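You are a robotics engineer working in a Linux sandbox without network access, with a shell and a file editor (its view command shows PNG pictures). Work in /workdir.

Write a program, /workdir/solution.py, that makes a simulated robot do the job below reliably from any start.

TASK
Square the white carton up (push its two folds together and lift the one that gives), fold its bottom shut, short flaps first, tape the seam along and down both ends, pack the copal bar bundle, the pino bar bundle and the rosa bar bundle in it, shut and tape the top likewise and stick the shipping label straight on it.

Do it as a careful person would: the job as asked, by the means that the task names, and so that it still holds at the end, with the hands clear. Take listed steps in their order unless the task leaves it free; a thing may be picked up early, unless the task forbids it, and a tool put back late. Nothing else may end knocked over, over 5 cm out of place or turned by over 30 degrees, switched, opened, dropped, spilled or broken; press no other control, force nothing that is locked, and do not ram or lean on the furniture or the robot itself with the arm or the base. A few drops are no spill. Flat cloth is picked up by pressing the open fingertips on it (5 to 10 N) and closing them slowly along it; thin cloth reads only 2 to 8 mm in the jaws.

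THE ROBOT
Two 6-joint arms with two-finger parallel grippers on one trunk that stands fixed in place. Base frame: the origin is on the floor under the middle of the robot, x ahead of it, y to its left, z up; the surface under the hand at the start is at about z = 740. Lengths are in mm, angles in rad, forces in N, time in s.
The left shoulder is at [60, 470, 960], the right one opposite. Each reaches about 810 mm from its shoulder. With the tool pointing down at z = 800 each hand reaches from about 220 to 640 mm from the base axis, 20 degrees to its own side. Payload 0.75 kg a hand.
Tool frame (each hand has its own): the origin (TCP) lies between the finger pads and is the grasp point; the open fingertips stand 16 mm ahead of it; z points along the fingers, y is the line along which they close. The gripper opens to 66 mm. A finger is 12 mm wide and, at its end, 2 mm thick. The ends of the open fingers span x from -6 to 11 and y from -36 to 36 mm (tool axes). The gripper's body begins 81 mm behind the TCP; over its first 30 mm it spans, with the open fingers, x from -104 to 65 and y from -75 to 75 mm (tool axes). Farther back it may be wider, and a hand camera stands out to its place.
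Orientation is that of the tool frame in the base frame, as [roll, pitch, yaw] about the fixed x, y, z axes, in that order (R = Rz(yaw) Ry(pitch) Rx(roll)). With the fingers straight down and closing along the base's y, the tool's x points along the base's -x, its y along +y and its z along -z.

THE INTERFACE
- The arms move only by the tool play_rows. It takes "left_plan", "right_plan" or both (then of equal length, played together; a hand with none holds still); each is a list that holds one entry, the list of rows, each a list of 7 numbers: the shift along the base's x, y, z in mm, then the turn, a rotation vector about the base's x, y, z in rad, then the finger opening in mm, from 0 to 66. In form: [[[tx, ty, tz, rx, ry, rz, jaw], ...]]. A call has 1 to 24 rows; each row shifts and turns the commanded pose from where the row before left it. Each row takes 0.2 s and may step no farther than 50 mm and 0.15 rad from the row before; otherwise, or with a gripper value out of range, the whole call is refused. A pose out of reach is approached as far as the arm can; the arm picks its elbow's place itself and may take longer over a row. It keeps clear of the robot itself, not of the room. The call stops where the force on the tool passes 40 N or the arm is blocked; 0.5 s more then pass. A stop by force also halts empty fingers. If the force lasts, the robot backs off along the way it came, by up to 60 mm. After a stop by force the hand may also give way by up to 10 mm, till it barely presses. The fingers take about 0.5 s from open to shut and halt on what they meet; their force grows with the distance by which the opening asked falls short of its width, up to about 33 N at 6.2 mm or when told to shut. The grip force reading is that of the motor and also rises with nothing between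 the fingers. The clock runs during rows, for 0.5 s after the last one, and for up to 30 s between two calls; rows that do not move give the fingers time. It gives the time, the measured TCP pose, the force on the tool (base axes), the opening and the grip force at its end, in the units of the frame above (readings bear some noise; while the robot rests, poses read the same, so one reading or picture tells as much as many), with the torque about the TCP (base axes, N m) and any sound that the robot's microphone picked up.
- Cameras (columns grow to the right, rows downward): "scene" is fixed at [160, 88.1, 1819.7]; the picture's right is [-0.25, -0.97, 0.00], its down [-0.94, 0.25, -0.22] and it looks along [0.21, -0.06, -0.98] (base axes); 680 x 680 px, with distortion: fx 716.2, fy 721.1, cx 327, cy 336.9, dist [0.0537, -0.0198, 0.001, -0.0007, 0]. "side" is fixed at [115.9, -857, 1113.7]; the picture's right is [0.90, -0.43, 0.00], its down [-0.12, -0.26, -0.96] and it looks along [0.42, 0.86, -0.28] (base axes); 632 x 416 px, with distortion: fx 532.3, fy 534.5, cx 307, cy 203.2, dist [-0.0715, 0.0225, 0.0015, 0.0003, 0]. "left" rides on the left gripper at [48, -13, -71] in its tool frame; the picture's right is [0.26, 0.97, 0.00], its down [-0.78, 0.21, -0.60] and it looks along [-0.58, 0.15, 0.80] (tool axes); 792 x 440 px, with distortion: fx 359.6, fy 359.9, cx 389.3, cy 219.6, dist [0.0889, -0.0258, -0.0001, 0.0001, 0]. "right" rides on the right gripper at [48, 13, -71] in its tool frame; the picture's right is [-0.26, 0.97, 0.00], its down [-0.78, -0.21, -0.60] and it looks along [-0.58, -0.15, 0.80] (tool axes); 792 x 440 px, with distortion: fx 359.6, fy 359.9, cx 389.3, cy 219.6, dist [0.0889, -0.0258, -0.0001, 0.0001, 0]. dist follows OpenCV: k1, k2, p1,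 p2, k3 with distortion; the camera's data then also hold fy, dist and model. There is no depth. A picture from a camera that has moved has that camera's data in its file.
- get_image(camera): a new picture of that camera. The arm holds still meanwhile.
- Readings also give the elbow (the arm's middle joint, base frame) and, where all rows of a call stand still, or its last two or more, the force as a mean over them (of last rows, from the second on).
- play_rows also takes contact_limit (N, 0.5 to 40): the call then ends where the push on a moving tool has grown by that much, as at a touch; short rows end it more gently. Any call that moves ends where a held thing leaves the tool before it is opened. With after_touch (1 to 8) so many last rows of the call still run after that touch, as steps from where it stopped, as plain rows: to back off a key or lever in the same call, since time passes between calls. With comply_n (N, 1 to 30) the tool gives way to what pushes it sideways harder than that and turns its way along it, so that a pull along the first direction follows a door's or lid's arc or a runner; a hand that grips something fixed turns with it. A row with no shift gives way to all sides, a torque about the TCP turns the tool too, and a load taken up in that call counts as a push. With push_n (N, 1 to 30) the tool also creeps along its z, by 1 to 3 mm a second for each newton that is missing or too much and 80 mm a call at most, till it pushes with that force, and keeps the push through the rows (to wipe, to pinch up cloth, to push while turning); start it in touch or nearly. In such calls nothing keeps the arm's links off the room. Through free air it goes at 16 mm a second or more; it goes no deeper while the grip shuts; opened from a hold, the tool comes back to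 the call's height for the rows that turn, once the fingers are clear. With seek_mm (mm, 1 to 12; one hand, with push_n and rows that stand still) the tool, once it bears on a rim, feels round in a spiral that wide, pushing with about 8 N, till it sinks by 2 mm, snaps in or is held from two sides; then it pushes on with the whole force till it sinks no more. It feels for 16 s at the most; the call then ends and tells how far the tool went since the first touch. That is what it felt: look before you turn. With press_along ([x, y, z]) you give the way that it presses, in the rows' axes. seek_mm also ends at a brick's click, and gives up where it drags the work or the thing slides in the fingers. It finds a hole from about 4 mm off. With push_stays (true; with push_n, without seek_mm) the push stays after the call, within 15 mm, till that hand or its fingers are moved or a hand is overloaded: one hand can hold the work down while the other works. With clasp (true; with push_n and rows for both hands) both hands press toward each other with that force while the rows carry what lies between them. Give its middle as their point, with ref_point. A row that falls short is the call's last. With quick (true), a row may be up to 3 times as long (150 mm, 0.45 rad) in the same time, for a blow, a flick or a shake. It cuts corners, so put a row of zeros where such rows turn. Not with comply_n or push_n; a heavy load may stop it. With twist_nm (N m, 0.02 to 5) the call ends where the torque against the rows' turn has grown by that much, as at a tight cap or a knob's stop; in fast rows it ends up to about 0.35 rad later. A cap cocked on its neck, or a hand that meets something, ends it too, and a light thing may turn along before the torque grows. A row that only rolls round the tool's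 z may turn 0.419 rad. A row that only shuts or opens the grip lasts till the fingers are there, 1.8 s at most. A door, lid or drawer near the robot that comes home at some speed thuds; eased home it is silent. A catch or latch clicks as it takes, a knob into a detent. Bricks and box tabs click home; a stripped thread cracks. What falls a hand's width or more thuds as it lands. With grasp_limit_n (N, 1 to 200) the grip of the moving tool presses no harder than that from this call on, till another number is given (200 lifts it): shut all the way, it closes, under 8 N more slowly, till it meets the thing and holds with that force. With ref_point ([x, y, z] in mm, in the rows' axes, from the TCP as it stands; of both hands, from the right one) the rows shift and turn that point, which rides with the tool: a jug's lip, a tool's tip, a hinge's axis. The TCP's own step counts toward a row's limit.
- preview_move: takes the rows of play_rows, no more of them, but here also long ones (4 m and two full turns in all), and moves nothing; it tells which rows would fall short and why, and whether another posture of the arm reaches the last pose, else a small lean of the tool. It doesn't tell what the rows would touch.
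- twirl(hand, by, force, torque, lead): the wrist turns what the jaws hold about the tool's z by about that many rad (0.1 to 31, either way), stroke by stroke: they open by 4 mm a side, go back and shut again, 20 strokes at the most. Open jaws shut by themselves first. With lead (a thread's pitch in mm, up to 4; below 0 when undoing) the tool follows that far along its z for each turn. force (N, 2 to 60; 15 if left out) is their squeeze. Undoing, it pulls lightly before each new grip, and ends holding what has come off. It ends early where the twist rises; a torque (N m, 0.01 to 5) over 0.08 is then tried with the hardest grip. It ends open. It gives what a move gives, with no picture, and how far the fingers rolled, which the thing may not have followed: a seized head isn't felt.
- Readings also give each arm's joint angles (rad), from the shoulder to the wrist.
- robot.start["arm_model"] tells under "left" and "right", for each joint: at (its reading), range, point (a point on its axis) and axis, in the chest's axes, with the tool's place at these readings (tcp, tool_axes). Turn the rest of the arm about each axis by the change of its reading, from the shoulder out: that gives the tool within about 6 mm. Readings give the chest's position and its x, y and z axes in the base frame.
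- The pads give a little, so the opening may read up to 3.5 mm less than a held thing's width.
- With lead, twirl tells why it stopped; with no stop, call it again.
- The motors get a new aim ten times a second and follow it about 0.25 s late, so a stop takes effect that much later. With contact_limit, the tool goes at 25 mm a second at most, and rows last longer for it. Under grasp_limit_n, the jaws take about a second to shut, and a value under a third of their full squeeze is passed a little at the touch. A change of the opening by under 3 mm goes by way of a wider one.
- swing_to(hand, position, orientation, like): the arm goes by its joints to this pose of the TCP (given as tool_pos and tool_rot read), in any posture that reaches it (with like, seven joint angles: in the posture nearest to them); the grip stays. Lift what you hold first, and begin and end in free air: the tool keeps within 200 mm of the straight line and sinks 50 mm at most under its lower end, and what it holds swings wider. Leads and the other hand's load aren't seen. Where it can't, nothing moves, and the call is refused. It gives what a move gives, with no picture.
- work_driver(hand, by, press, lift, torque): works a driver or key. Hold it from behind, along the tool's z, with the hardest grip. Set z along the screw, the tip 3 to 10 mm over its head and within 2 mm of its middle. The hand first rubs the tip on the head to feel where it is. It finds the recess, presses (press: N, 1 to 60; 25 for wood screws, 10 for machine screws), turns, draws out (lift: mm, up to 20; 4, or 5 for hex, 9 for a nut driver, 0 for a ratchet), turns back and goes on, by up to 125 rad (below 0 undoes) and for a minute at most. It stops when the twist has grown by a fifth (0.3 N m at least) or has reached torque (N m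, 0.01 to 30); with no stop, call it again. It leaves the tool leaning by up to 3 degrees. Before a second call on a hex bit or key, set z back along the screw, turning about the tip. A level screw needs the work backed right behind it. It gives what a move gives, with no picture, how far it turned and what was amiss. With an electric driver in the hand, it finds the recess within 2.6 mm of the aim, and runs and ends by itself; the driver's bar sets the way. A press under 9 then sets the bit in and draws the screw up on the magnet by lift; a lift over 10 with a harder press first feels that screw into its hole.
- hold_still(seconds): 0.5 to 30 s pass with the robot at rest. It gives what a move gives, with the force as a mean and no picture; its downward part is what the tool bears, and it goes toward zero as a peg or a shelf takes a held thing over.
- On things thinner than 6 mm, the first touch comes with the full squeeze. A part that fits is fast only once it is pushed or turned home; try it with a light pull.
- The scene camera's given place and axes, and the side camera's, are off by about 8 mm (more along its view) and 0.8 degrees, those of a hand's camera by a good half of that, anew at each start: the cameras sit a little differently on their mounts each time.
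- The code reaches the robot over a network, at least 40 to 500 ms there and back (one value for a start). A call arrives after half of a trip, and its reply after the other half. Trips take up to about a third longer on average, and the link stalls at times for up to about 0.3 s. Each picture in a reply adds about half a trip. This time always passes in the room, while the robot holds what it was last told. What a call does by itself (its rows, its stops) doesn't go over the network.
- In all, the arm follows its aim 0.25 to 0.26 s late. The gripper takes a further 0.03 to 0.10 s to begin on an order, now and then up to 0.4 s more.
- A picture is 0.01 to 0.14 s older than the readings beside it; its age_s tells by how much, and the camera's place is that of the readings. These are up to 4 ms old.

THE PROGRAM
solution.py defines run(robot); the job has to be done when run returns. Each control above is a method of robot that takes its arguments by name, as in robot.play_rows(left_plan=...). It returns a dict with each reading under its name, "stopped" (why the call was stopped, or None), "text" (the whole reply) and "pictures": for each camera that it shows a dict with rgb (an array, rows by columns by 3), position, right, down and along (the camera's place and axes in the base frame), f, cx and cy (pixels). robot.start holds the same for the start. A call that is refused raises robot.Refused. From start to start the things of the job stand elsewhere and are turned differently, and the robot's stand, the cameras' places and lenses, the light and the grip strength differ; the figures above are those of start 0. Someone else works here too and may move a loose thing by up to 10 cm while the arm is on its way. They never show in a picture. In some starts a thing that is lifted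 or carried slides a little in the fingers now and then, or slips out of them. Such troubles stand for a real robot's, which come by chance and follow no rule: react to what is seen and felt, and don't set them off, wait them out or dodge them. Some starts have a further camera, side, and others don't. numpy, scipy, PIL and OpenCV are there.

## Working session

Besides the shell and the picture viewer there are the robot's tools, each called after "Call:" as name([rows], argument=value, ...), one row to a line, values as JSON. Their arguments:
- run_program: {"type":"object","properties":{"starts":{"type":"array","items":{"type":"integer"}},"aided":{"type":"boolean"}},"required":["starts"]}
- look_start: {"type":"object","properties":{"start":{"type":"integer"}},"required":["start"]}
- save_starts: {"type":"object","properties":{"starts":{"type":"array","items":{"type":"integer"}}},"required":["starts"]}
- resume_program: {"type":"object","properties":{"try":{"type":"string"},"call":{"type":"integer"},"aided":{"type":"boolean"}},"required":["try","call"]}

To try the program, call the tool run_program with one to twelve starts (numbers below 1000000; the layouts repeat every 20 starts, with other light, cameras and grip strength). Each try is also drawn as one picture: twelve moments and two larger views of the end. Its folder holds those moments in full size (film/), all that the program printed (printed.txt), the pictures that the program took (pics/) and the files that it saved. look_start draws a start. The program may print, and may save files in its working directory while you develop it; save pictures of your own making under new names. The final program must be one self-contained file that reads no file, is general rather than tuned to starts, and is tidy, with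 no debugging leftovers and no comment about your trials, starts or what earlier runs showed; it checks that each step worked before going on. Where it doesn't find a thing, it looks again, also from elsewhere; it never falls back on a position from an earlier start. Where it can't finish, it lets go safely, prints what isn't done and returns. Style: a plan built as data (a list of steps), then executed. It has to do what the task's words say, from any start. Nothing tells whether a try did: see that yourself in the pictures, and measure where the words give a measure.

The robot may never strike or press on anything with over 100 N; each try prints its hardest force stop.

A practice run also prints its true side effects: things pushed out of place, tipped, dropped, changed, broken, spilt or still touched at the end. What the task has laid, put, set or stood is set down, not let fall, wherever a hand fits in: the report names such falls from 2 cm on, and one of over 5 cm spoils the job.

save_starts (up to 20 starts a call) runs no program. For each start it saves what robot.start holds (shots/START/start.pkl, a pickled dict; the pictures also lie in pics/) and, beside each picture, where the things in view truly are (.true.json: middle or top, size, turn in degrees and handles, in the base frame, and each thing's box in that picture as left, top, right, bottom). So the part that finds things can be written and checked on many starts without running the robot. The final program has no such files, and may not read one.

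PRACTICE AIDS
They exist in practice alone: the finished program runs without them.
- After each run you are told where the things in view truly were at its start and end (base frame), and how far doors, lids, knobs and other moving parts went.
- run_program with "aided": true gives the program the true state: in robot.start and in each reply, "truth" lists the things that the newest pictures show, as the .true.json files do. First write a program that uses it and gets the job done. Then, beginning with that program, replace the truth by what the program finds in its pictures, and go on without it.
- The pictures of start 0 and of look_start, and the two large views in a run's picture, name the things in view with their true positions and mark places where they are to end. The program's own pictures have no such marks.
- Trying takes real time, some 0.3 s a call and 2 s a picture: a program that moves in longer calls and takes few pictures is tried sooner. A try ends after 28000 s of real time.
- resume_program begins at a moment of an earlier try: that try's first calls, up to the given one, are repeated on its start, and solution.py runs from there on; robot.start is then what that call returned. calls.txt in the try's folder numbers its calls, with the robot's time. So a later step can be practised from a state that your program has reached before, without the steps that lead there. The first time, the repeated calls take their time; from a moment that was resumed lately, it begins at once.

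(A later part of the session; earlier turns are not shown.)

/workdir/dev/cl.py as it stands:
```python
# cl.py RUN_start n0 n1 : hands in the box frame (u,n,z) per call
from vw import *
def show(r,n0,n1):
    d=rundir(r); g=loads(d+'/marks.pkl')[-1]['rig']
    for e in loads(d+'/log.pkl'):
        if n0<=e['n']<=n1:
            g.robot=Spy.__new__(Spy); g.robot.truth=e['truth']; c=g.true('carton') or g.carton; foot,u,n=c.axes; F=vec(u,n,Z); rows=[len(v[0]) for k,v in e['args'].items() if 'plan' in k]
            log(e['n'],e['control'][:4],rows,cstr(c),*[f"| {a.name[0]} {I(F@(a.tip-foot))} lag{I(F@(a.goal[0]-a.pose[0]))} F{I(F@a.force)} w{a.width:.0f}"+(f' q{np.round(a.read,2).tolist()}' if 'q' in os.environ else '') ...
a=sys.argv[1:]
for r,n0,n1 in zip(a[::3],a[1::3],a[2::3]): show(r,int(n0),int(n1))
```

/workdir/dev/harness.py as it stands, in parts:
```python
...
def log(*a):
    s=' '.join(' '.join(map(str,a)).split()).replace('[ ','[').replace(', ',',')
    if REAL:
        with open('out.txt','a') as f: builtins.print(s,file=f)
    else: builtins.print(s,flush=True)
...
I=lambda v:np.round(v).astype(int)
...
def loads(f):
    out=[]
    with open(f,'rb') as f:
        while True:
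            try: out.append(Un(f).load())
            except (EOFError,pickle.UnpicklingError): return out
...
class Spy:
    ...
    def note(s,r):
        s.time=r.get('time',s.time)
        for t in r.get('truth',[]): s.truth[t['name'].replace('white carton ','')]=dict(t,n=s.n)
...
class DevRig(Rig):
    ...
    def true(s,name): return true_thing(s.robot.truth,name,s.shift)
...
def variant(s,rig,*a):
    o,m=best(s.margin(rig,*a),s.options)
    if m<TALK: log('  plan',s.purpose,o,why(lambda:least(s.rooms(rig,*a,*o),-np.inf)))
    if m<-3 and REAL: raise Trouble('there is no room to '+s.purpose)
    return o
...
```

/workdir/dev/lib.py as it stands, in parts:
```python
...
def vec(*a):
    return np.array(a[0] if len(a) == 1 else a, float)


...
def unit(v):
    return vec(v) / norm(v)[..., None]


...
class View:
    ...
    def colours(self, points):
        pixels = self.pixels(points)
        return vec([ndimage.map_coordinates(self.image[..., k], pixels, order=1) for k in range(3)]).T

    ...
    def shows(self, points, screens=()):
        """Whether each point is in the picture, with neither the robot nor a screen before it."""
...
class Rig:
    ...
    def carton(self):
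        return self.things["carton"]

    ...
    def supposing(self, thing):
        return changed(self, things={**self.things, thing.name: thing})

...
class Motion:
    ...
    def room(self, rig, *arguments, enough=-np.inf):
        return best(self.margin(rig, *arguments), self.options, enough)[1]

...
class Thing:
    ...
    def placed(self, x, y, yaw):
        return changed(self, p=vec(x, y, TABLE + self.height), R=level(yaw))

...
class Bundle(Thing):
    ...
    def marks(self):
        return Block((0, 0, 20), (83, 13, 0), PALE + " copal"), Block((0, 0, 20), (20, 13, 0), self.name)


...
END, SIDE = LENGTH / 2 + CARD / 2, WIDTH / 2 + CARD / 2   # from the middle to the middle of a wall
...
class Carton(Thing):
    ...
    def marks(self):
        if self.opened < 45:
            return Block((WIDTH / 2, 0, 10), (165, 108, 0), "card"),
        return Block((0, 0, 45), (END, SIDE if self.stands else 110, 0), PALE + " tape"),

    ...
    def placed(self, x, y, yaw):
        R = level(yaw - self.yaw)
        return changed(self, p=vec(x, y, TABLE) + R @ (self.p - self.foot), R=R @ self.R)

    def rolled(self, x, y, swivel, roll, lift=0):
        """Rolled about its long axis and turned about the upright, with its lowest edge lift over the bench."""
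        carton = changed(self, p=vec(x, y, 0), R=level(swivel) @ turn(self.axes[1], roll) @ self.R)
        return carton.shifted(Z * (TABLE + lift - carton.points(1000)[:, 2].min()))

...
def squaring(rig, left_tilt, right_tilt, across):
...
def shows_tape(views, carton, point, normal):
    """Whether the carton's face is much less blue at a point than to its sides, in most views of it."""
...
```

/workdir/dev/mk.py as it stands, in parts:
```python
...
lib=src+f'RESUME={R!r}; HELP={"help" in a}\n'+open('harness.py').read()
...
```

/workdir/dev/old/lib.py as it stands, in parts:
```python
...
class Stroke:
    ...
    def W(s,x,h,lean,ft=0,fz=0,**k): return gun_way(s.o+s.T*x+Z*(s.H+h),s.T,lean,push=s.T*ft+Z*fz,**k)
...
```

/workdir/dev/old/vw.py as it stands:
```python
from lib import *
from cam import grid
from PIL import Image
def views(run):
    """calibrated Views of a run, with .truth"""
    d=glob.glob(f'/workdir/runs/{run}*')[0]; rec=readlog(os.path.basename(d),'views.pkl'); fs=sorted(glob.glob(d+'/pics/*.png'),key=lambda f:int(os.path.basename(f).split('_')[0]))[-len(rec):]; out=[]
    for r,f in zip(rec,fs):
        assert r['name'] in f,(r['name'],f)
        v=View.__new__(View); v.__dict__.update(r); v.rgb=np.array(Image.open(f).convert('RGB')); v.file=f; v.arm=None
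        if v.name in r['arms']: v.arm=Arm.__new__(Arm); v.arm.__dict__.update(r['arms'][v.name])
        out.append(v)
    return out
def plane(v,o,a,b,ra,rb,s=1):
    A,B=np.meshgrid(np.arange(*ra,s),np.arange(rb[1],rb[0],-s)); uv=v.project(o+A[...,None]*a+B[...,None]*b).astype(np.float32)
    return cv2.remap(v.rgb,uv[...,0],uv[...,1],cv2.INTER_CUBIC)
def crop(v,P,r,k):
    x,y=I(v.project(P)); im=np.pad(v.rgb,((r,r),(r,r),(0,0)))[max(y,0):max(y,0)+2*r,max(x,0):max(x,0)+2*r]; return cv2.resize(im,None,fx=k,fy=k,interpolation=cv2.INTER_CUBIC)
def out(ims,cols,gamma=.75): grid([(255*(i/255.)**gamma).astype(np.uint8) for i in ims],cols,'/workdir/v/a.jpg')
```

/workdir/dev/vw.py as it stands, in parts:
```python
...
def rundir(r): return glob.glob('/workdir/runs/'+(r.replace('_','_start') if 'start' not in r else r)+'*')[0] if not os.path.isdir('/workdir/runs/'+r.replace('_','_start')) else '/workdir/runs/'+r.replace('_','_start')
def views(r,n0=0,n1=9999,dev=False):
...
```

```bash
cd /workdir/dev && export OMP_NUM_THREADS=1 && cat mm.py | head -20; cat > t1.py <<'E'
from vw import *
g=[m for m in loads(rundir('068_50')+'/marks.pkl') if m['n']==231][0]['rig']; lib.TALK=99
for pl in [(335,-168,-43),(337,-168,-46),(343,-133,-51),(337,-132,-46)]:
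    t=g.supposing(g.carton.placed(*pl)); log(pl)
    for m in (short_folding,long_folding,taping): m.variant(t)
log({k:I(t.place) for k,t in g.things.items()})
g.things={k:g.things[k] for k in('carton','gun')}; g.things['gun']=g.things['gun'].placed(400,-700,0)
for up in (0,1):
  if up: g.note(g.carton.rolled(0,0,0,180))
  for x in (320,345,370):
    log('upper',g.carton.upper,'x',x,'yaw -25..-65')
    for y in (-110,-140,-170,-200): log(y,*[I(vec([m.room(g.supposing(g.carton.placed(x,y,a))) for m in (short_folding,long_folding,taping)])) for a in (-25,-35,-45,-55,-65)])
E
python3 t1.py
```

```text
# mm.py: margin maps of stations without obstacles
from dry import *
lib.AMPLE=99; g=rig_of(20); flat=g.carton; sq=changed(flat,opened=90); up=sq.rolled(350,-100,130,-90); top=up.folded(slice(4),90).rolled(350,-100,0,180).folded(LONG,-49)
g.things={k:t.shifted(vec(3000,0,0)) for k,t in g.things.items()}
def mm(c,ms,xs,ys,yaws):
    for yaw in yaws:
        for y in ys: log(yaw,y,' | '.join(f'{x}:'+'/'.join(f'{m.room(g.supposing(c.placed(x,y,yaw)),*a):.0f}' for m,*a in ms) for x in xs))
if __name__=='__main__':
  for c in up,top: mm(c,[(short_folding,),(long_folding,),(taping,)],(335,355,375),(-130,-160,-190),(-36,-44,-52))
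(335,-168,-43)
plan fold the short flaps (30,18,10) m14
plan fold the long flaps (-35,30,42) m12
plan tape the seam (5,-60,48) m-7 thing
(337,-168,-46)
plan fold the short flaps (30,18,10) m14
plan fold the long flaps (-35,30,42) m12
plan tape the seam (5,-60,48) m10 thing
(343,-133,-51)
plan fold the short flaps (30,18,10) m14
plan fold the long flaps (-35,30,42) m12
plan tape the seam (5,-60,48) m-12 r.reach[86]
(337,-132,-46)
plan fold the short flaps (30,18,10) m14
plan fold the long flaps (-35,30,35) m11
plan tape the seam (5,-60,48) m8 thing
{'gun': array([307,-492,-18]),'feeder': array([536,163,14]),'carton': array([335,-168,-43]),'leaflet': array([618,-177,1]),'copal': array([401,349,0]),'pino': array([315,174,0]),'rosa': array([377,284,-3])}
upper 0 x 320 yaw -25..-65
-110 [14 11 -3] [14 11 26] [14 11 -4] [14 10 -61] [14 6 -114]
-140 [14 11 -1] [14 11 26] [14 11 16] [14 13 -32] [14 0 -84]
-170 [-12 11 -1] [8 11 26] [14 12 35] [14 6 -3] [14 -21 -54]
-200 [-40 12 -2] [-21 12 26] [-6 6 20] [4 -13 19] [9 -43 -25]
upper 0 x 345 yaw -25..-65
-110 [14 11 -28] [14 11 22] [14 11 2] [14 12 -58] [14 4 -112]
-140 [11 11 -26] [14 11 22] [14 12 21] [14 6 -28] [14 -16 -82]
-170 [-16 11 -26] [1 12 20] [14 9 29] [14 -5 1] [14 -36 -53]
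-200 [-44 12 -27] [-27 12 17] [-13 1 33] [-4 -26 7] [0 -58 -25]
upper 0 x 370 yaw -25..-65
-110 [4 11 -52] [14 11 8] [14 12 6] [14 6 -55] [14 -12 -112]
-140 [5 11 -51] [14 11 7] [14 12 26] [14 1 -25] [14 -32 -82]
-170 [-23 11 -51] [-6 12 5] [7 6 13] [14 -19 4] [14 -52 -52]
-200 [-51 12 -52] [-34 6 1] [-21 -13 19] [-13 -41 -8] [-9 -73 -40]
upper 1 x 320 yaw -25..-65
-110 [14 16 -69] [14 16 -52] [14 16 -25] [14 18 -56] [14 28 -109]
-140 [14 16 -69] [14 16 -52] [14 16 -25] [14 16 -35] [14 20 -79]
-170 [3 16 -69] [14 16 -52] [14 16 -25] [14 21 3] [14 6 -49]
-200 [-26 16 -69] [-12 16 -52] [6 26 -25] [14 16 11] [14 -16 -29]
upper 1 x 345 yaw -25..-65
-110 [14 16 -32] [14 16 -11] [14 16 7] [14 16 -53] [14 10 -107]
-140 [14 16 -29] [14 16 -11] [14 16 15] [14 26 -34] [14 12 -77]
-170 [-3 16 -29] [14 16 -11] [14 13 15] [14 18 7] [14 -9 -47]
-200 [-32 15 -29] [-15 16 -11] [-2 15 15] [7 1 16] [10 -31 -27]
upper 1 x 370 yaw -25..-65
-110 [14 16 -48] [14 16 13] [14 16 12] [14 26 -50] [14 15 -107]
-140 [14 16 -46] [14 16 12] [14 16 33] [14 10 -32] [14 -4 -77]
-170 [-12 16 -46] [6 16 9] [14 23 22] [14 8 10] [14 -25 -47]
-200 [-39 26 -47] [-22 26 5] [-12 15 29] [-2 -13 1] [0 -47 -31]
```

```bash
cd /workdir/dev && export OMP_NUM_THREADS=1 && python3 cl.py 068_59 111 130 | cut -c1-200; python3 cl.py 068_60 84 100 | cut -c1-200;  grep -h -A2 -E "^=(10|25) " ../runs/06[78]*/out.txt | grep -o "moved\[[^]]*\]" | tr '\n' ' '; echo;  grep -h -A2 -E "^=(9|24) " ../runs/06[78]*/out.txt | grep -o "moved\[[^]]*\]" | tr '\n' ' '
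```

```text
111 play [1,1] [395 -132 -87] | l [-121 -15 92] lag[1 0 -2] F[4 3 -1] w0 | r [251 -20 99] lag[0 0 -2] F[-1 3 0] w0
112 play [6,6] [395 -132 -87] | l [-121 -16 2] lag[2 0 2] F[-4 -3 2] w0 | r [249 -22 5] lag[1 3 -1] F[-1 -3 2] w0
113 play [1,1] [395 -132 -87] | l [-121 -15 2] lag[1 0 0] F[-2 -2 2] w0 | r [249 -22 4] lag[1 3 -1] F[0 -2 2] w0
114 play [1,1] [395 -132 -87] | l [-120 -15 1] lag[0 -1 0] F[-4 -2 2] w0 | r [249 -19 3] lag[1 -1 -2] F[0 0 2] w0
115 play [1,1] [395 -132 -87] | l [-119 -14 1] lag[0 -2 -1] F[-2 -1 2] w0 | r [249 -19 2] lag[1 -1 -2] F[0 -2 1] w0
116 play [1,1] [395 -132 -87] | l [-118 -13 0] lag[-2 -3 -2] F[-3 -2 1] w0 | r [249 -19 1] lag[1 -1 -2] F[0 -3 3] w0
117 play [1,1] [395 -132 -87] | l [-117 -11 0] lag[-3 -5 -4] F[-1 0 2] w0 | r [249 -18 1] lag[1 -1 -4] F[2 -8 11] w0
118 play [1] [395 -132 -87] | l [-116 -11 0] lag[-4 -5 -5] F[0 0 1] w0 | r [250 -18 1] lag[1 -1 -4] F[1 -8 11] w0
119 play [1] [395 -132 -87] | l [-116 -11 -1] lag[-4 -5 -5] F[0 1 0] w0 | r [249 -18 1] lag[1 -1 -4] F[1 -9 11] w0
120 play [9,9] [395 -129 -88] | l [-104 -16 0] lag[1 -1 -1] F[-5 -3 0] w0 | r [236 -17 10] lag[1 -1 -2] F[1 3 -2] w0
121 play [1] [395 -129 -88] | l [-103 -16 1] lag[1 -1 -2] F[-3 -2 1] w0 | r [236 -19 7] lag[1 1 -2] F[-1 0 2] w0
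122 play [5,5] [395 -128 -87] | l [-101 -18 -2] lag[-1 2 1] F[-23 -2 4] w0 | r [236 -19 6] lag[2 1 0] F[20 0 3] w0
123 play [16,16] [395 -131 -87] k-0 z69 o34 f[0 0 0 0] | l [-102 -18 -3] lag[-2 2 2] F[-11 -2 1] w0 | r [213 -21 76] lag[5 -1 -5] F[8 -1 -1] w0
124 play [14,14] [402 -127 -89] k-0 z69 o76 f[0 0 0 0] | l [-105 -19 -4] lag[4 -7 3] F[-15 -2 10] w0 | r [138 -20 129] lag[-15 -3 3] F[22 -9 18] w0
125 play [8] [400 -59 -91] k-0 z69 o30 f[0 0 0 0] | l [-155 -30 167] lag[1 -2 -3] F[4 3 -1] w0 | r [190 -19 124] lag[2 3 8] F[2 -2 1] w0
126 play [24] [400 -59 -91] k-0 z69 o30 f[0 0 0 0] | l [-156 -31 166] lag[3 -1 -2] F[1 1 -1] w0 | r [92 -23 92] lag[81 7 64] F[1 -3 1] w0
127 play [24] [400 -59 -91] k-0 z69 o30 f[0 0 0 0] | l [-157 -32 167] lag[3 -1 -3] F[2 2 -1] w0 | r [91 -22 93] lag[82 6 63] F[1 0 1] w0
128 play [19] [400 -59 -91] k-0 z69 o30 f[0 0 0 0] | l [-157 -32 167] lag[4 -1 -3] F[1 1 -2] w0 | r [171 -16 157] lag[1 0 -1] F[0 0 -3] w0
129 play [15,15] [400 -59 -91] k-0 z69 o30 f[0 0 0 0] | l [-104 -108 319] lag[0 -1 -4] F[0 1 0] w66 | r [219 -148 313] lag[0 0 2] F[0 3 1] w66
130 hold [] [400 -59 -91] k-0 z69 o30 f[0 0 0 0] | l [-104 -108 319] lag[0 -1 -4] F[1 1 0] w66 | r [220 -149 312] lag[0 0 2] F[-1 1 0] w66
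84 play [1,1] [385 -60 -75] | l [-122 -13 90] lag[2 -1 0] F[1 1 1] w0 | r [250 -12 98] lag[0 -2 -1] F[0 -4 0] w0
85 play [6,6] [385 -60 -75] | l [-120 -13 5] lag[0 -2 -1] F[-2 -1 0] w0 | r [249 -13 9] lag[1 -1 -4] F[-1 -8 9] w0
86 play [1,1] [385 -60 -75] | l [-120 -13 4] lag[0 -2 -1] F[-2 -1 2] w0 | r [249 -13 9] lag[1 -2 -6] F[-2 -7 11] w0
87 play [1,1] [385 -60 -75] | l [-119 -13 2] lag[0 -2 -1] F[-1 0 1] w0 | r [249 -9 9] lag[1 -5 -7] F[-1 -5 16] w0
88 play [1] [385 -60 -75] | l [-120 -13 1] lag[0 -2 -2] F[-2 -1 1] w0 | r [249 -9 9] lag[1 -5 -7] F[-1 -6 16] w0
89 play [1] [385 -60 -75] | l [-119 -13 -1] lag[-1 -2 -1] F[-3 -2 3] w0 | r [249 -9 9] lag[1 -5 -7] F[-1 -5 16] w0
90 play [1] [385 -60 -75] | l [-119 -13 0] lag[-1 -2 -3] F[-4 -1 5] w0 | r [249 -9 9] lag[1 -5 -7] F[1 -4 14] w0
91 play [8,8] [385 -60 -75] | l [-105 -14 0] lag[0 -1 0] F[-3 -1 2] w0 | r [234 -12 12] lag[0 -2 -3] F[1 5 -1] w0
92 play [1] [386 -61 -75] | l [-107 -15 0] lag[0 -1 0] F[-3 -2 2] w0 | r [232 -12 10] lag[1 -1 -2] F[0 0 2] w0
93 play [5,5] [388 -75 -74] | l [-107 -18 7] lag[-13 7 -7] F[-3 -1 2] w0 | r [189 -20 11] lag[29 3 -3] F[0 -1 2] w0
94 play [8] [390 -82 -73] | l [-145 -9 57] lag[0 -1 -2] F[2 1 -2] w10 | r [181 -21 10] lag[30 3 -2] F[-1 -1 1] w0
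95 play [8] [395 -101 -72] | l [-165 -4 57] lag[1 -1 -3] F[2 1 -1] w10 | r [204 -21 66] lag[0 -1 -1] F[-1 -1 -2] w10
96 play [18,18] [395 -101 -72] | l [-596 116 304] lag[1 -2 0] F[1 0 -2] w10 | r [357 -195 304] lag[0 2 0] F[1 2 0] w10
97 play [12,12] [395 -101 -72] | l [-241 -45 315] lag[0 -1 0] F[-3 -1 -1] w66 | r [67 -168 314] lag[2 1 1] F[-2 3 2] w66
98 hold [] [395 -101 -72] | l [-240 -45 315] lag[-1 0 0] F[-3 0 -1] w66 | r [68 -168 314] lag[2 1 1] F[-1 3 1] w66
moved[3 2 -2] moved[1 1 0] moved[-44 -27 -8] moved[4 4 -2] moved[0 0 0] moved[0 0 0] moved[7 3 -2] moved[1 2 0] moved[1 -1 -1] moved[-4 -3 0] moved[3 1 -4] moved[-4 -1 -1] moved[4 2 -2] moved[0 -2 0] moved[4 3 -3] moved[0 1 0] moved[-3 0 -1] moved[1 -1 -1] moved[3 3 -2] moved[0 0 0] moved[-3 2 1] moved[0 -1 0] moved[4 4 -4] moved[1 3 -1] moved[2 4 -5] moved[6 5 -4] moved[0 3 -1] moved[-1 0 0] moved[3 6 -3] moved[-1 0 0] moved[4 1 -1] moved[-2 2 1] moved[3 2 -2] moved[0 0 -1] moved[1 0 -1] moved[1 1 -1] moved[-3 -1 -1] moved[2 3 -2] moved[-1 2 0] 
moved[3 -3 -1] moved[3 -1 -1] moved[1 1 0] moved[4 -3 0] moved[3 -4 0] moved[4 -3 0] moved[3 -1 0] moved[5 -5 0] moved[1 2 0] moved[3 -4 -1] moved[4 -4 0] moved[9 -11 0] moved[7 -8 0] moved[3 -5 2] moved[4 -3 0] moved[2 -3 0] moved[4 -4 0] moved[0 1 0] moved[7 -5 0] moved[1 -1 -1] moved[3 -1 0] moved[0 0 0] moved[2 1 0] moved[0 -1 0] moved[6 -8 -2] moved[3 -1 0] moved[4 -5 0] moved[4 -6 -1] moved[3 0 -1] moved[-1 0 0] moved[0 0 -1] moved[-1 0 0] moved[1 -3 1] moved[-1 2 0] moved[1 -1 0] moved[0 2 0] moved[2 -2 -1] moved[1 2 0] moved[1 -1 -1] moved[0 3 0] 
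```

```bash
cd /workdir/dev && export OMP_NUM_THREADS=1 && for s in 48 49 50 51 53 54 56 58; do n=$(grep "^=6" ../runs/068_start$s/out.txt | tail -1| sed 's/.*#\([0-9]*\).*/\1/'); python3 cl.py 068_$s $((n+10)) $((n+26)) | grep -A1 "\[14,14\]" | head -2 | cut -c1-200; done; python3 cl.py 068_60 78 84 | cut -c1-200;  ls ../runs/068_start59/film; ./vw.py 068_60 79 83 068_59 107 110 r=260 o=b z=0
```

```text
136 play [14,14] [398 -98 -87] k-0 z71 o84 f[0 0 0 0] | l [-105 -16 -1] lag[-2 0 0] F[-8 -2 7] w0 | r [123 -12 132] lag[-7 -1 -1] F[17 -11 20] w0
137 play [8] [398 -96 -87] k-0 z69 o86 f[0 0 0 0] | l [-227 -19 165] lag[-1 1 -1] F[2 3 -1] w0 | r [115 -13 133] lag[3 -1 -2] F[5 -2 16] w0
152 play [14,14] [394 -113 -77] k-0 z69 o83 f[0 0 0 0] | l [-109 -12 -1] lag[-3 -1 0] F[-5 0 3] w0 | r [120 -13 132] lag[-8 -1 -1] F[12 -8 15] w0
153 play [8] [394 -112 -77] k-0 z69 o88 f[0 0 0 0] | l [-230 -13 166] lag[-3 1 -1] F[3 1 -1] w0 | r [109 -14 133] lag[3 -1 -2] F[3 -2 11] w0
96 play [14,14] [376 -143 -83] k-0 z71 o84 f[0 0 0 0] | l [-110 -15 0] lag[-2 0 0] F[-5 -1 6] w0 | r [122 -13 131] lag[-10 -1 0] F[15 -5 16] w0
97 play [8] [375 -141 -83] k0 z69 o86 f[0 0 0 0] | l [-233 -15 164] lag[1 1 1] F[3 2 -1] w0 | r [113 -14 133] lag[0 -1 -1] F[3 0 14] w0
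125 play [14,14] [384 -126 -75] k-0 z70 o83 f[0 0 0 0] | l [-112 -13 1] lag[-2 -1 0] F[-8 0 5] w0 | r [119 -12 134] lag[-9 -2 -2] F[13 -6 16] w0
126 play [8] [384 -125 -75] k-0 z69 o88 f[0 0 0 0] | l [-236 -13 167] lag[3 0 -1] F[3 1 -1] w0 | r [107 -12 136] lag[4 -2 -4] F[4 -2 9] w0
137 play [14,14] [363 -122 -77] k-0 z71 o84 f[0 0 0 0] | l [-105 -15 -2] lag[-3 1 0] F[-6 -2 6] w0 | r [125 -15 132] lag[-10 -1 0] F[16 -6 17] w0
138 play [8] [363 -120 -77] k0 z69 o87 f[0 0 0 0] | l [-230 -12 164] lag[1 -1 0] F[2 2 0] w0 | r [115 -16 133] lag[2 0 -2] F[2 -2 7] w0
161 play [14,14] [377 -101 -86] k0 z69 o83 f[0 0 0 0] | l [-107 -14 0] lag[-3 0 0] F[-5 -2 8] w0 | r [122 -14 132] lag[-8 0 0] F[16 -9 20] w0
162 play [8] [377 -100 -86] k0 z69 o87 f[0 0 0 0] | l [-230 -15 165] lag[-1 -1 0] F[3 3 0] w0 | r [115 -14 133] lag[0 0 -1] F[3 -2 14] w0
135 play [14,14] [388 -195 -102] k-0 z69 o84 f[0 0 0 0] | l [-111 -14 0] lag[4 -5 0] F[-8 -1 4] w0 | r [120 -14 131] lag[-3 -1 0] F[14 -4 18] w0
136 play [8] [388 -194 -102] k-0 z69 o86 f[0 0 0 0] | l [-230 -23 169] lag[2 1 -3] F[2 2 0] w0 | r [115 -14 132] lag[2 0 -1] F[4 -1 14] w0
124 play [14,14] [397 -106 -85] k0 z70 o84 f[0 0 0 0] | l [-110 -15 0] lag[-1 -1 0] F[-7 -3 8] w0 | r [119 -17 131] lag[-7 0 0] F[17 -9 18] w0
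125 play [8] [397 -105 -85] k-0 z69 o87 f[0 0 0 0] | l [-232 -15 166] lag[0 0 -1] F[2 2 0] w0 | r [110 -17 132] lag[3 0 0] F[3 -1 13] w0
78 play [11,11] [385 -60 -75] | l [-121 -14 91] lag[1 -1 -1] F[0 1 1] w0 | r [250 -14 99] lag[1 -1 -2] F[0 -3 1] w0
79 hold [] [385 -60 -75] | l [-121 -14 90] lag[2 -1 0] F[0 1 2] w0 | r [250 -13 98] lag[0 -2 -2] F[0 -1 1] w0
84 play [1,1] [385 -60 -75] | l [-122 -13 90] lag[2 -1 0] F[1 1 1] w0 | r [250 -12 98] lag[0 -2 -1] F[0 -4 0] w0
00_0s.png
01_30s.png
02_55s.png
03_91s.png
04_108s.png
05_126s.png
06_140s.png
07_157s.png
08_186s.png
09_221s.png
10_263s.png
11_287s.png
```

View /workdir/v/a.jpg

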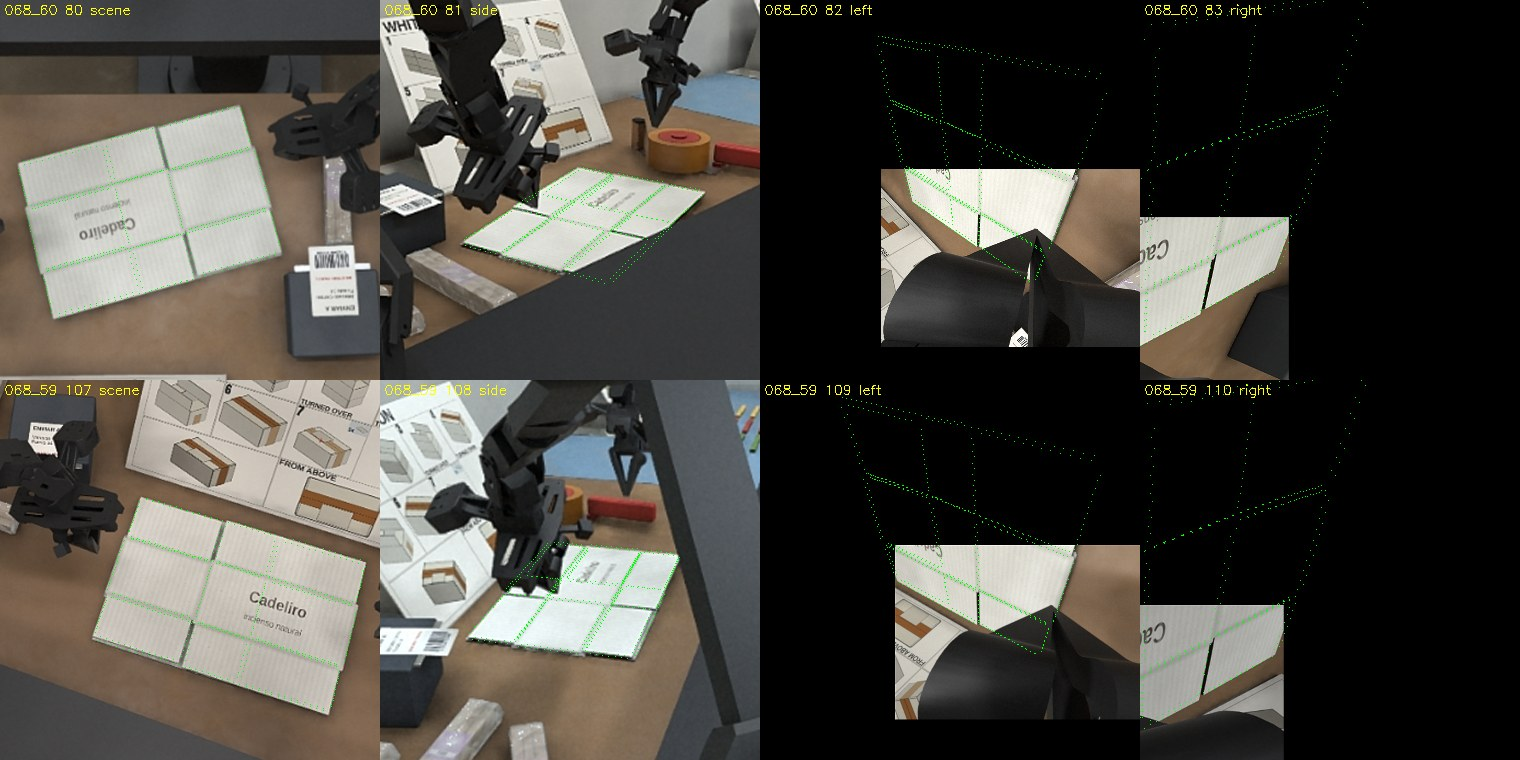

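```bash
cd /workdir/dev && export OMP_NUM_THREADS=1 && sed -n '/^=5/,/^=7/p' ../runs/068_start60/out.txt | cut -c1-150; sed -n '1,57p' src/35_room.py; cat > t1.py <<'E'
from vw import *
g=[m for m in loads(rundir('068_60')+'/marks.pkl') if m['n']==77][0]['rig']; lib.TALK=99
squaring.variant(g); log(g.things['gun'].place, g.things['gun'].p)
g=[m for m in loads(rundir('068_59')+'/marks.pkl') if m['n']==104][0]['rig']; squaring.variant(g)
E
python3 t1.py; ./mk.py help tries=1 stop=7 split=6,2 068_59:6
```

```text
=5 bring #62 103s
choose work [377 -64 -72] m11 15s
see carton #68 [487 -104 -108] s[9] moved[-1 0 0] err[0 0 1 0]
see carton #77 [385 -60 -75] s[9] moved[8 4 -3] err[0 1 3 0]
=6 square_up #77 125s [385 -60 -75]
plan square the carton (33,25,-15) m3 thing
see carton #83 [385 -59 -74] s[9] moved[0 0 0] err[0 1 3 0]
floors {'l': -0.4,'r': 3.0}
!! Could not square the carton: the finger slips over the fold.
see carton #102 [395 -100 -72] s[9] moved[10 -41 3] err[0 1 4 0]
=5 bring #102 155s [395 -101 -72]
choose work [395 -100 -96] m11 2s
see carton #108 [394 -101 -72] s[9] moved[0 -1 0] err[0 0 4 0]
see carton #116 [397 -100 -94] s[9] moved[2 0 2] err[0 0 4 0]
=6 square_up #116 171s [397 -101 -94]
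see carton #122 [396 -100 -94] s[9] moved[0 1 0] err[0 1 4 0]
floors {'l': -0.5,'r': 1.1}
see carton #146 [393 -117 -93] k0 z70 o91 f[0 0 0 0] s[8] moved[-4 -17 1] err[0 0 1 0 0 0 0 0 0]
=7 stand_up #146 218s [393 -117 -93] k-0 z69 o91 f[0 0 0 0]
# ---------------------------------------------------------------- room to move

DOWN = frame(-Z, -X)
STAND = Block((-115, 0, 733), (300, 700, 100))
FINGER_BALLS = vec((2, 0, 9, 6), (3, 4, -8, 8), (4, 8, -28, 11), (11, 11, -50, 13), (0, 12, -72, 14),
                   (-7, 4, -8, 8), (-16, 8, -28, 10), (-26, 11, -50, 13))
HAND_BALLS = vec(*((0, y, -96, 15) for y in (-60, -35, 35, 60)),
                 *((x, y, -96, 15) for x in (-20, 20) for y in (-25, 0, 25)),
                 (48, 13, -83, 17), (48, -13, -83, 17), (-52, 0, -118, 22), (-84, 0, -108, 24),
                 (0, 0, -130, 32), (0, 0, -165, 28), (0, 0, -200, 32))
FOREARM_BALLS = 7
AMPLE = 10   # mm of room beyond which no better variant is sought


def parked(arm):
    return vec(320, 500 * arm.side, 1060), DOWN


def poses(arm, route, count=0):
    """Positions, rotations and jaws along a list of ways, kept up for at least count entries."""
    states = [(*arm.goal, arm.jaw, NO_PUSH)]
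    for way in route + [stay()] * (count - len(route)):
        states.append(way.after(*states[-1]))
    return [vec(column) for column in zip(*states[1:])][:3]


def balls(arm, p, R, jaw, cargo=None):
    """Spheres (x, y, z, radius) for the forearm, hand, fingers and cargo in each of the poses."""
    finger = FINGER_BALLS + np.outer(jaw, [0, 0.5, 0, 0])[:, None]
    parts = [np.tile(HAND_BALLS, (len(p), 1, 1)), finger, finger * [1, -1, 1, 1]]
    if cargo is not None:
        parts.append(np.tile(np.insert(cargo, 3, 5, axis=1), (len(p), 1, 1)))
    hand = np.concatenate(parts, 1)
    hand[..., :3] = p[:, None] + hand[..., :3] @ R.transpose(0, 2, 1)
    q = arm.ik(p, R)
    elbow = arm.shoulder + about_z(-arm.side * q[:, 0]) @ about_y(q[:, 1]) @ UPPER_ARM
    fore = np.linspace(elbow, p - HAND * R[..., 2], FOREARM_BALLS, endpoint=False, axis=1)
    return np.concatenate([np.insert(fore, 3, 30, axis=2), hand], 1)


def whole_arm(arm, read, jaw):
    """Spheres that cover all of an arm at those readings, with no gaps between them."""
    joints, _, (p, R) = arm.chain(read + arm.offsets)
    body = balls(arm, p[None], R[None], [jaw])[0]
    fingers = [np.linspace([*(p + R @ (2, side * (jaw / 2 + 1), 11)), 6.5],
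                           [*(p + R @ (0, side * (jaw / 2 + 20), -70)), 24], 16) for side in (1, -1)]
    limbs = [np.linspace([*a, 45], [*b, 45], 9) for a, b in zip((joints[0] - 130 * Z, *joints[1:3]), joints[1:4])]
    return np.concatenate([body[FOREARM_BALLS:FOREARM_BALLS + len(HAND_BALLS)], *fingers, *limbs])


def clearance(thing, blocks):
    """The gap between a thing and the nearest of the blocks, if that is less than 60 mm."""
    points = thing.points()
    size = norm(points - thing.p).max() + 60
    return min([60] + [block.distance(points).min() for block in blocks if block.distance(thing.p) < size])


plan square the carton (33,25,-15) m3 thing
[345. -469. 15.2] [345. -469. 767.]
plan square the carton (26,25,-15) m10 thing
resume 068_start59 104
23 06:26
```

Call:
resume_program(try="068_start59", call=104, aided=true)

```text
start 59: the program ran to its end; ended at 331 s after 105 calls; force stops 0; side effects: none; picture: runs/069_start59/film.png
truly, at the start (base frame, mm): white carton middle [356.0, -160.0, 742.0], turned -124.0 degrees; copal bar bundle middle [288.0, 9.0, 753.0], turned -80.0 degrees; white carton inside top [321.0, -137.0, 808.0], turned -124.0 degrees; pino bar bundle middle [332.0, 84.0, 753.0], turned -93.0 degrees; rosa bar bundle middle [302.0, 226.0, 753.0], turned 26.0 degrees; shipping label middle [489.0, 104.0, 815.0], turned -75.0 degrees; white carton left bottom flap middle [314.0, -84.0, 748.0], turned to 0.0 degrees (shut 90.0, open 0.0); white carton left wall middle [378.0, -126.0, 748.0], turned to 2.0 degrees (shut 90.0, open 0.0); white carton front bottom flap middle [288.0, -115.0, 742.0], turned to 0.0 degrees (shut 90.0, open 0.0); white carton back wall middle [284.0, -268.0, 750.0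], turned to 178.0 degrees (shut 90.0, open 0.0); white carton back bottom flap middle [217.0, -223.0, 750.0], turned to 0.0 degrees (shut 90.0, open 0.0); white carton left top flap middle [443.0, -169.0, 748.0], turned to 0.0 degrees (shut 90.0, open 0.0); white carton front top flap middle [424.0, -205.0, 742.0], turned to 0.0 degrees (shut 90.0, open 0.0); white carton back top flap middle [352.0, -313.0, 750.0], turned to 0.0 degrees (shut 90.0, open 0.0); label feeder middle [526.0, 113.0, 777.0], turned -75.0 degrees; leaflet middle [635.0, -206.0, 873.0], turned -89.0 degrees
truly, at the end (base frame, mm): white carton middle [393.0, -70.0, 742.0], turned -90.0 degrees; copal bar bundle middle [538.0, 238.0, 753.0], turned -88.0 degrees; white carton inside top [350.0, -70.0, 808.0], turned -90.0 degrees; pino bar bundle middle [399.0, 206.0, 753.0], turned 179.0 degrees; rosa bar bundle middle [302.0, 226.0, 753.0], turned 26.0 degrees; shipping label middle [489.0, 104.0, 815.0], turned -75.0 degrees; white carton back bottom flap middle [311.0, -181.0, 813.0], turned to 0.0 degrees (shut 90.0, open 0.0); white carton back wall middle [392.0, -181.0, 813.0], turned to 148.6 degrees (shut 90.0, open 0.0); white carton right bottom flap middle [314.0, -231.0, 776.0], turned to 0.0 degrees (shut 90.0, open 0.0); white carton right wall middle [392.0, -232.0, 776.0], turned to 31.4 degrees (shut 90.0, open 0.0); white carton left bottom flap middle [315.0, -19.0, 779.0], turned to 0.0 degrees (shut 90.0, open 0.0); white carton back top flap middle [473.0, -182.0, 813.0], turned to 0.0 degrees (shut 90.0, open 0.0); white carton left wall middle [393.0, -20.0, 779.0], turned to 31.4 degrees (shut 90.0, open 0.0); white carton right top flap middle [469.0, -232.0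, 776.0], turned to -0.0 degrees (shut 90.0, open 0.0); white carton front bottom flap middle [311.0, -70.0, 742.0], turned to 0.2 degrees (shut 90.0, open 0.0); white carton left top flap middle [470.0, -20.0, 779.0], turned to 0.0 degrees (shut 90.0, open 0.0)
truly, parts that move: white carton left bottom flap turns from 90 (shut) to 0 (open) degrees: 0 at the start, 0 to 0 on the way, 0 at the end; white carton left wall turns from 90 (shut) to 0 (open) degrees: 2 at the start, 2 to 75.8 on the way, 31.4 at the end; white carton front bottom flap turns from 90 (shut) to 0 (open) degrees: 0 at the start, 0 to 0.2 on the way, 0.2 at the end; white carton back wall turns from 90 (shut) to 0 (open) degrees: 178 at the start, 104.2 to 178 on the way, 148.6 at the end; white carton back bottom flap turns from 90 (shut) to 0 (open) degrees: 0 at the start, 0 to 0 on the way, 0 at the end; white carton left top flap turns from 90 (shut) to 0 (open) degrees: 0 at the start, 0 to 0 on the way, 0 at the end; white carton front top flap turns from 90 (shut) to 0 (open) degrees: 0 at the start, 0 to 0.1 on the way, 0.1 at the end; white carton back top flap turns from 90 (shut) to 0 (open) degrees: 0 at the start, 0 to 0 on the way, 0 at the end
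```

```bash
cd /workdir/dev && export OMP_NUM_THREADS=1 && python3 cl.py 069_59 131 156 | cut -c1-200 | sed 's/f\[0 0 0 0\]//;s/play//;s/ w0//g'
```

```text
131  [1] [395 -129 -88] | l [-103 -16 -1] lag[0 -1 -1] F[-4 -2 1] | r [236 -19 7] lag[1 1 -2] F[1 0 2]
132  [2,2] [395 -128 -87] | l [-101 -17 -2] lag[0 1 1] F[-12 -2 4] | r [236 -20 6] lag[2 1 -1] F[9 1 1]
133  [2,2] [395 -128 -87] | l [-101 -17 -2] lag[0 1 1] F[-24 -5 6] | r [236 -20 5] lag[2 1 0] F[19 -1 1]
134  [1,1] [395 -128 -87] | l [-101 -17 -2] lag[-1 1 0] F[-28 -3 6] | r [236 -20 5] lag[2 1 0] F[23 1 4]
135  [2,2] [395 -127 -88] | l [-100 -17 -2] lag[-1 1 0] F[-24 -2 4] | r [237 -19 9] lag[-16 1 62] F[20 1 -2]
136  [2,2] [395 -126 -88] | l [-99 -17 -2] lag[-1 1 1] F[-23 -1 4] | r [238 -20 15] lag[-16 2 56] F[20 2 -2]
137  [2,2] [395 -126 -88] | l [-98 -17 -2] lag[-2 1 1] F[-24 -1 5] | r [238 -20 19] lag[-16 1 51] F[20 2 -2]
138  [2,2] [395 -125 -88] | l [-97 -17 -2] lag[-2 1 1] F[-28 -3 5] | r [239 -19 25] lag[-15 1 46] F[22 0 -2]
139  [2,2] [395 -123 -87] | l [-95 -17 -2] lag[-2 1 0] F[-24 -1 5] | r [241 -20 35] lag[-15 0 36] F[21 -1 -2]
140  [2,2] [396 -130 -87] k0 z69 o22  | l [-101 -17 -2] lag[-3 1 0] F[-17 0 1] | r [226 -20 52] lag[-8 -3 19] F[14 -2 0]
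141  [2,2] [396 -130 -86] k-0 z69 o29  | l [-102 -17 -2] lag[-3 1 1] F[-14 0 2] | r [220 -20 65] lag[-3 -4 6] F[12 -1 0]
142  [2,2] [396 -132 -87] k0 z69 o35  | l [-102 -17 -2] lag[-3 2 1] F[-10 -1 1] | r [212 -20 78] lag[5 -2 -7] F[6 0 -1]
143  [2,2] [396 -132 -87] k-0 z69 o39  | l [-102 -17 -3] lag[-3 2 1] F[-9 -1 0] | r [207 -20 84] lag[-90 0 47] F[7 -2 0]
144  [2,2] [396 -132 -87] k0 z68 o47  | l [-103 -17 -3] lag[-3 2 1] F[-6 -2 0] | r [195 -20 97] lag[-78 1 34] F[4 0 -1]
145  [2,2] [396 -133 -87] k-0 z69 o55  | l [-103 -17 -3] lag[-3 2 1] F[-7 -1 0] | r [181 -21 108] lag[-64 1 23] F[6 -1 3]
146  [2,2] [395 -133 -87] k-0 z69 o62  | l [-104 -17 -3] lag[-3 2 2] F[-4 -1 0] | r [167 -21 117] lag[-51 1 15] F[4 0 -2]
147  [2,2] [396 -133 -87] k0 z69 o69  | l [-104 -17 -4] lag[-3 2 2] F[-1 1 -1] | r [152 -21 124] lag[-35 1 7] F[5 -2 4]
148  [2,2] [396 -132 -87] k-0 z69 o75  | l [-104 -17 -4] lag[-2 0 2] F[-5 0 0] | r [138 -21 129] lag[-21 1 3] F[7 -5 9]
149  [2,2] [401 -128 -88] k-0 z68 o76  | l [-104 -17 -4] lag[2 -7 3] F[-14 -2 8] | r [138 -20 128] lag[-16 -2 3] F[24 -6 17]
150  [2] [400 -111 -89] k0 z69 o75  | l [-96 -18 36] lag[-111 -8 127] F[4 2 -1] | r [139 -21 128] lag[-1 1 3] F[4 -1 9]
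151  [2] [397 -62 -89] k0 z69 o31  | l [-81 -20 81] lag[-77 -4 82] F[4 3 -2] | r [186 -20 124] lag[2 3 7] F[0 -1 2]
152  [2] [397 -62 -89] k0 z69 o31  | l [-121 -21 123] lag[-36 -4 40] F[2 3 -1] | r [186 -21 124] lag[2 3 7] F[1 -1 1]
153  [2] [397 -62 -89] k0 z69 o31  | l [-158 -23 165] lag[1 -2 -2] F[3 3 -1] | r [186 -21 124] lag[2 3 7] F[0 -1 1]
154  [2] [397 -62 -89] k0 z69 o31  | l [-159 -23 165] lag[1 -2 -2] F[1 2 -1] | r [170 -24 122] lag[-1 6 34] F[2 -3 0]
155  [2] [397 -62 -89] k0 z69 o31  | l [-159 -23 165] lag[1 -2 -2] F[2 1 0] | r [152 -23 120] lag[17 5 36] F[2 -3 1]
156  [2] [397 -62 -89] k0 z69 o31  | l [-159 -23 165] lag[2 -2 -2] F[1 2 -1] | r [135 -23 117] lag[34 5 39] F[2 -1 0]
```

```bash
cd /workdir/dev && export OMP_NUM_THREADS=1 && cat > tc.py <<'E'
# tc.py RUN..: redo tape checks, per spot ratio
from vw import *
import re
for d in sorted(sum((glob.glob(f'/workdir/runs/{r}*') for r in sys.argv[1:]),[])):
    txt=open(d+'/out.txt').read(); r=os.path.basename(d)
    for m in re.finditer(r'check_tape #(\d+).*\n(?:(?!see).*\n)*see carton #(\d+).*\n(.*)',txt):
        V=list(views(r,int(m[1]),int(m[2]),True))[-4:]; c=[x for x in loads(d+'/views.pkl') if x['view'].n>int(m[2])]; c=c[0]['things']['carton'] if c else V[0].true('carton'); foot,u,n=c.axes
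        lid=foot+Z*(c.rim+2); W=lambda out,ds:[(lid+out*(END+2)-Z*x,out) for x in ds]
        spots=W(u,(49,30,12))+[(lid+u*a,Z) for a in range(100,-101,-20)]+W(-u,(12,30,49)); s=''
        for p,nn in spots:
            P=p+np.outer((0,42,-42),n); x=''
            for v in V:
                if v.shows(P).all() and unit(v.p-p)@nn>.25:
                    R,_,B=v.colours(P).T; b=B/R; x+=v.name[1 if v.name=='side' else 0]+str(min(9,int(10*b[0]/b[1:].max())))
            s+=' '+x+'!'*int(not shows_tape(V,c,p,nn)) if not shows_tape(V,c,p,nn) else ' .'
        log(r,m[1],'GAPS'*('gaps' in m[3]),s)
E
python3 tc.py 068_start48 068_start51 067_start48 067_start57
```

```text
067_start48 256 GAPS i9r9! i9r9! i9r9! . . . . . . s7i3l3! . . . . . . .
067_start48 321 GAPS i9r9! i9r9! i9r9! . . . . . . s7i3l3r2! . . . . . . .
067_start57 175 GAPS i9r9! i9r9! i9r9! . . . . . . . . . s9i9l9! s9i9l9! . . .
067_start57 237 i9r9! i9r9! i9r9! . . . . . . . s9i9l9r9! s9i7l9r9! s9i7l9r9! s9i9l9r9! s9l9! s9l9! s9l9!
067_start57 449 GAPS . . i9r9! s9i9l9r9! s9i9l9r9! s9i9l7r9! . . . . . . s9i9l9! i9l9! . . .
067_start57 511 . . . . . . . . . . . . . . . . .
068_start48 239 GAPS . . . . . . . . s7i3l3r2! . . . . . . . .
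068_start48 305 i9r9! i9r9! i9r9! . . . . s7l3r2! . s8l5r7! s9l9r9! s9l9r9! s9l9! s9l9r9! l9! l9! l9!
068_start48 536 GAPS . . . . . . . . s7i3l3r2! . . . . . . . .
068_start48 602 GAPS . . . . . . . . s7i3l3r2! . . . . . . . .
068_start51 233 i9r9! i9r9! i9r9! . . . . . . . s9i7l9r8! s9i8l9r9! s9i9l9r9! s9l9! l9! l9! l9!
068_start51 464 GAPS . r9! r9! s9i9l9r9! s9i9l9r9! s9i9l9r9! s9i9l9r9! s9i9l9r9! s9i9l9r9! s9i9l9r9! s9i9l9r9! s9i9l9r9! s9i9l9! s9i9l9! l9! l9! .
068_start51 530 GAPS . . . . . s9i9l9r9! s9i9l9r9! s9i9l9r9! s9i9l9r9! s9i9l9r9! s9i9l9! s9i9l9! s9i9l9! s9i9l9! l9! l9! .
```

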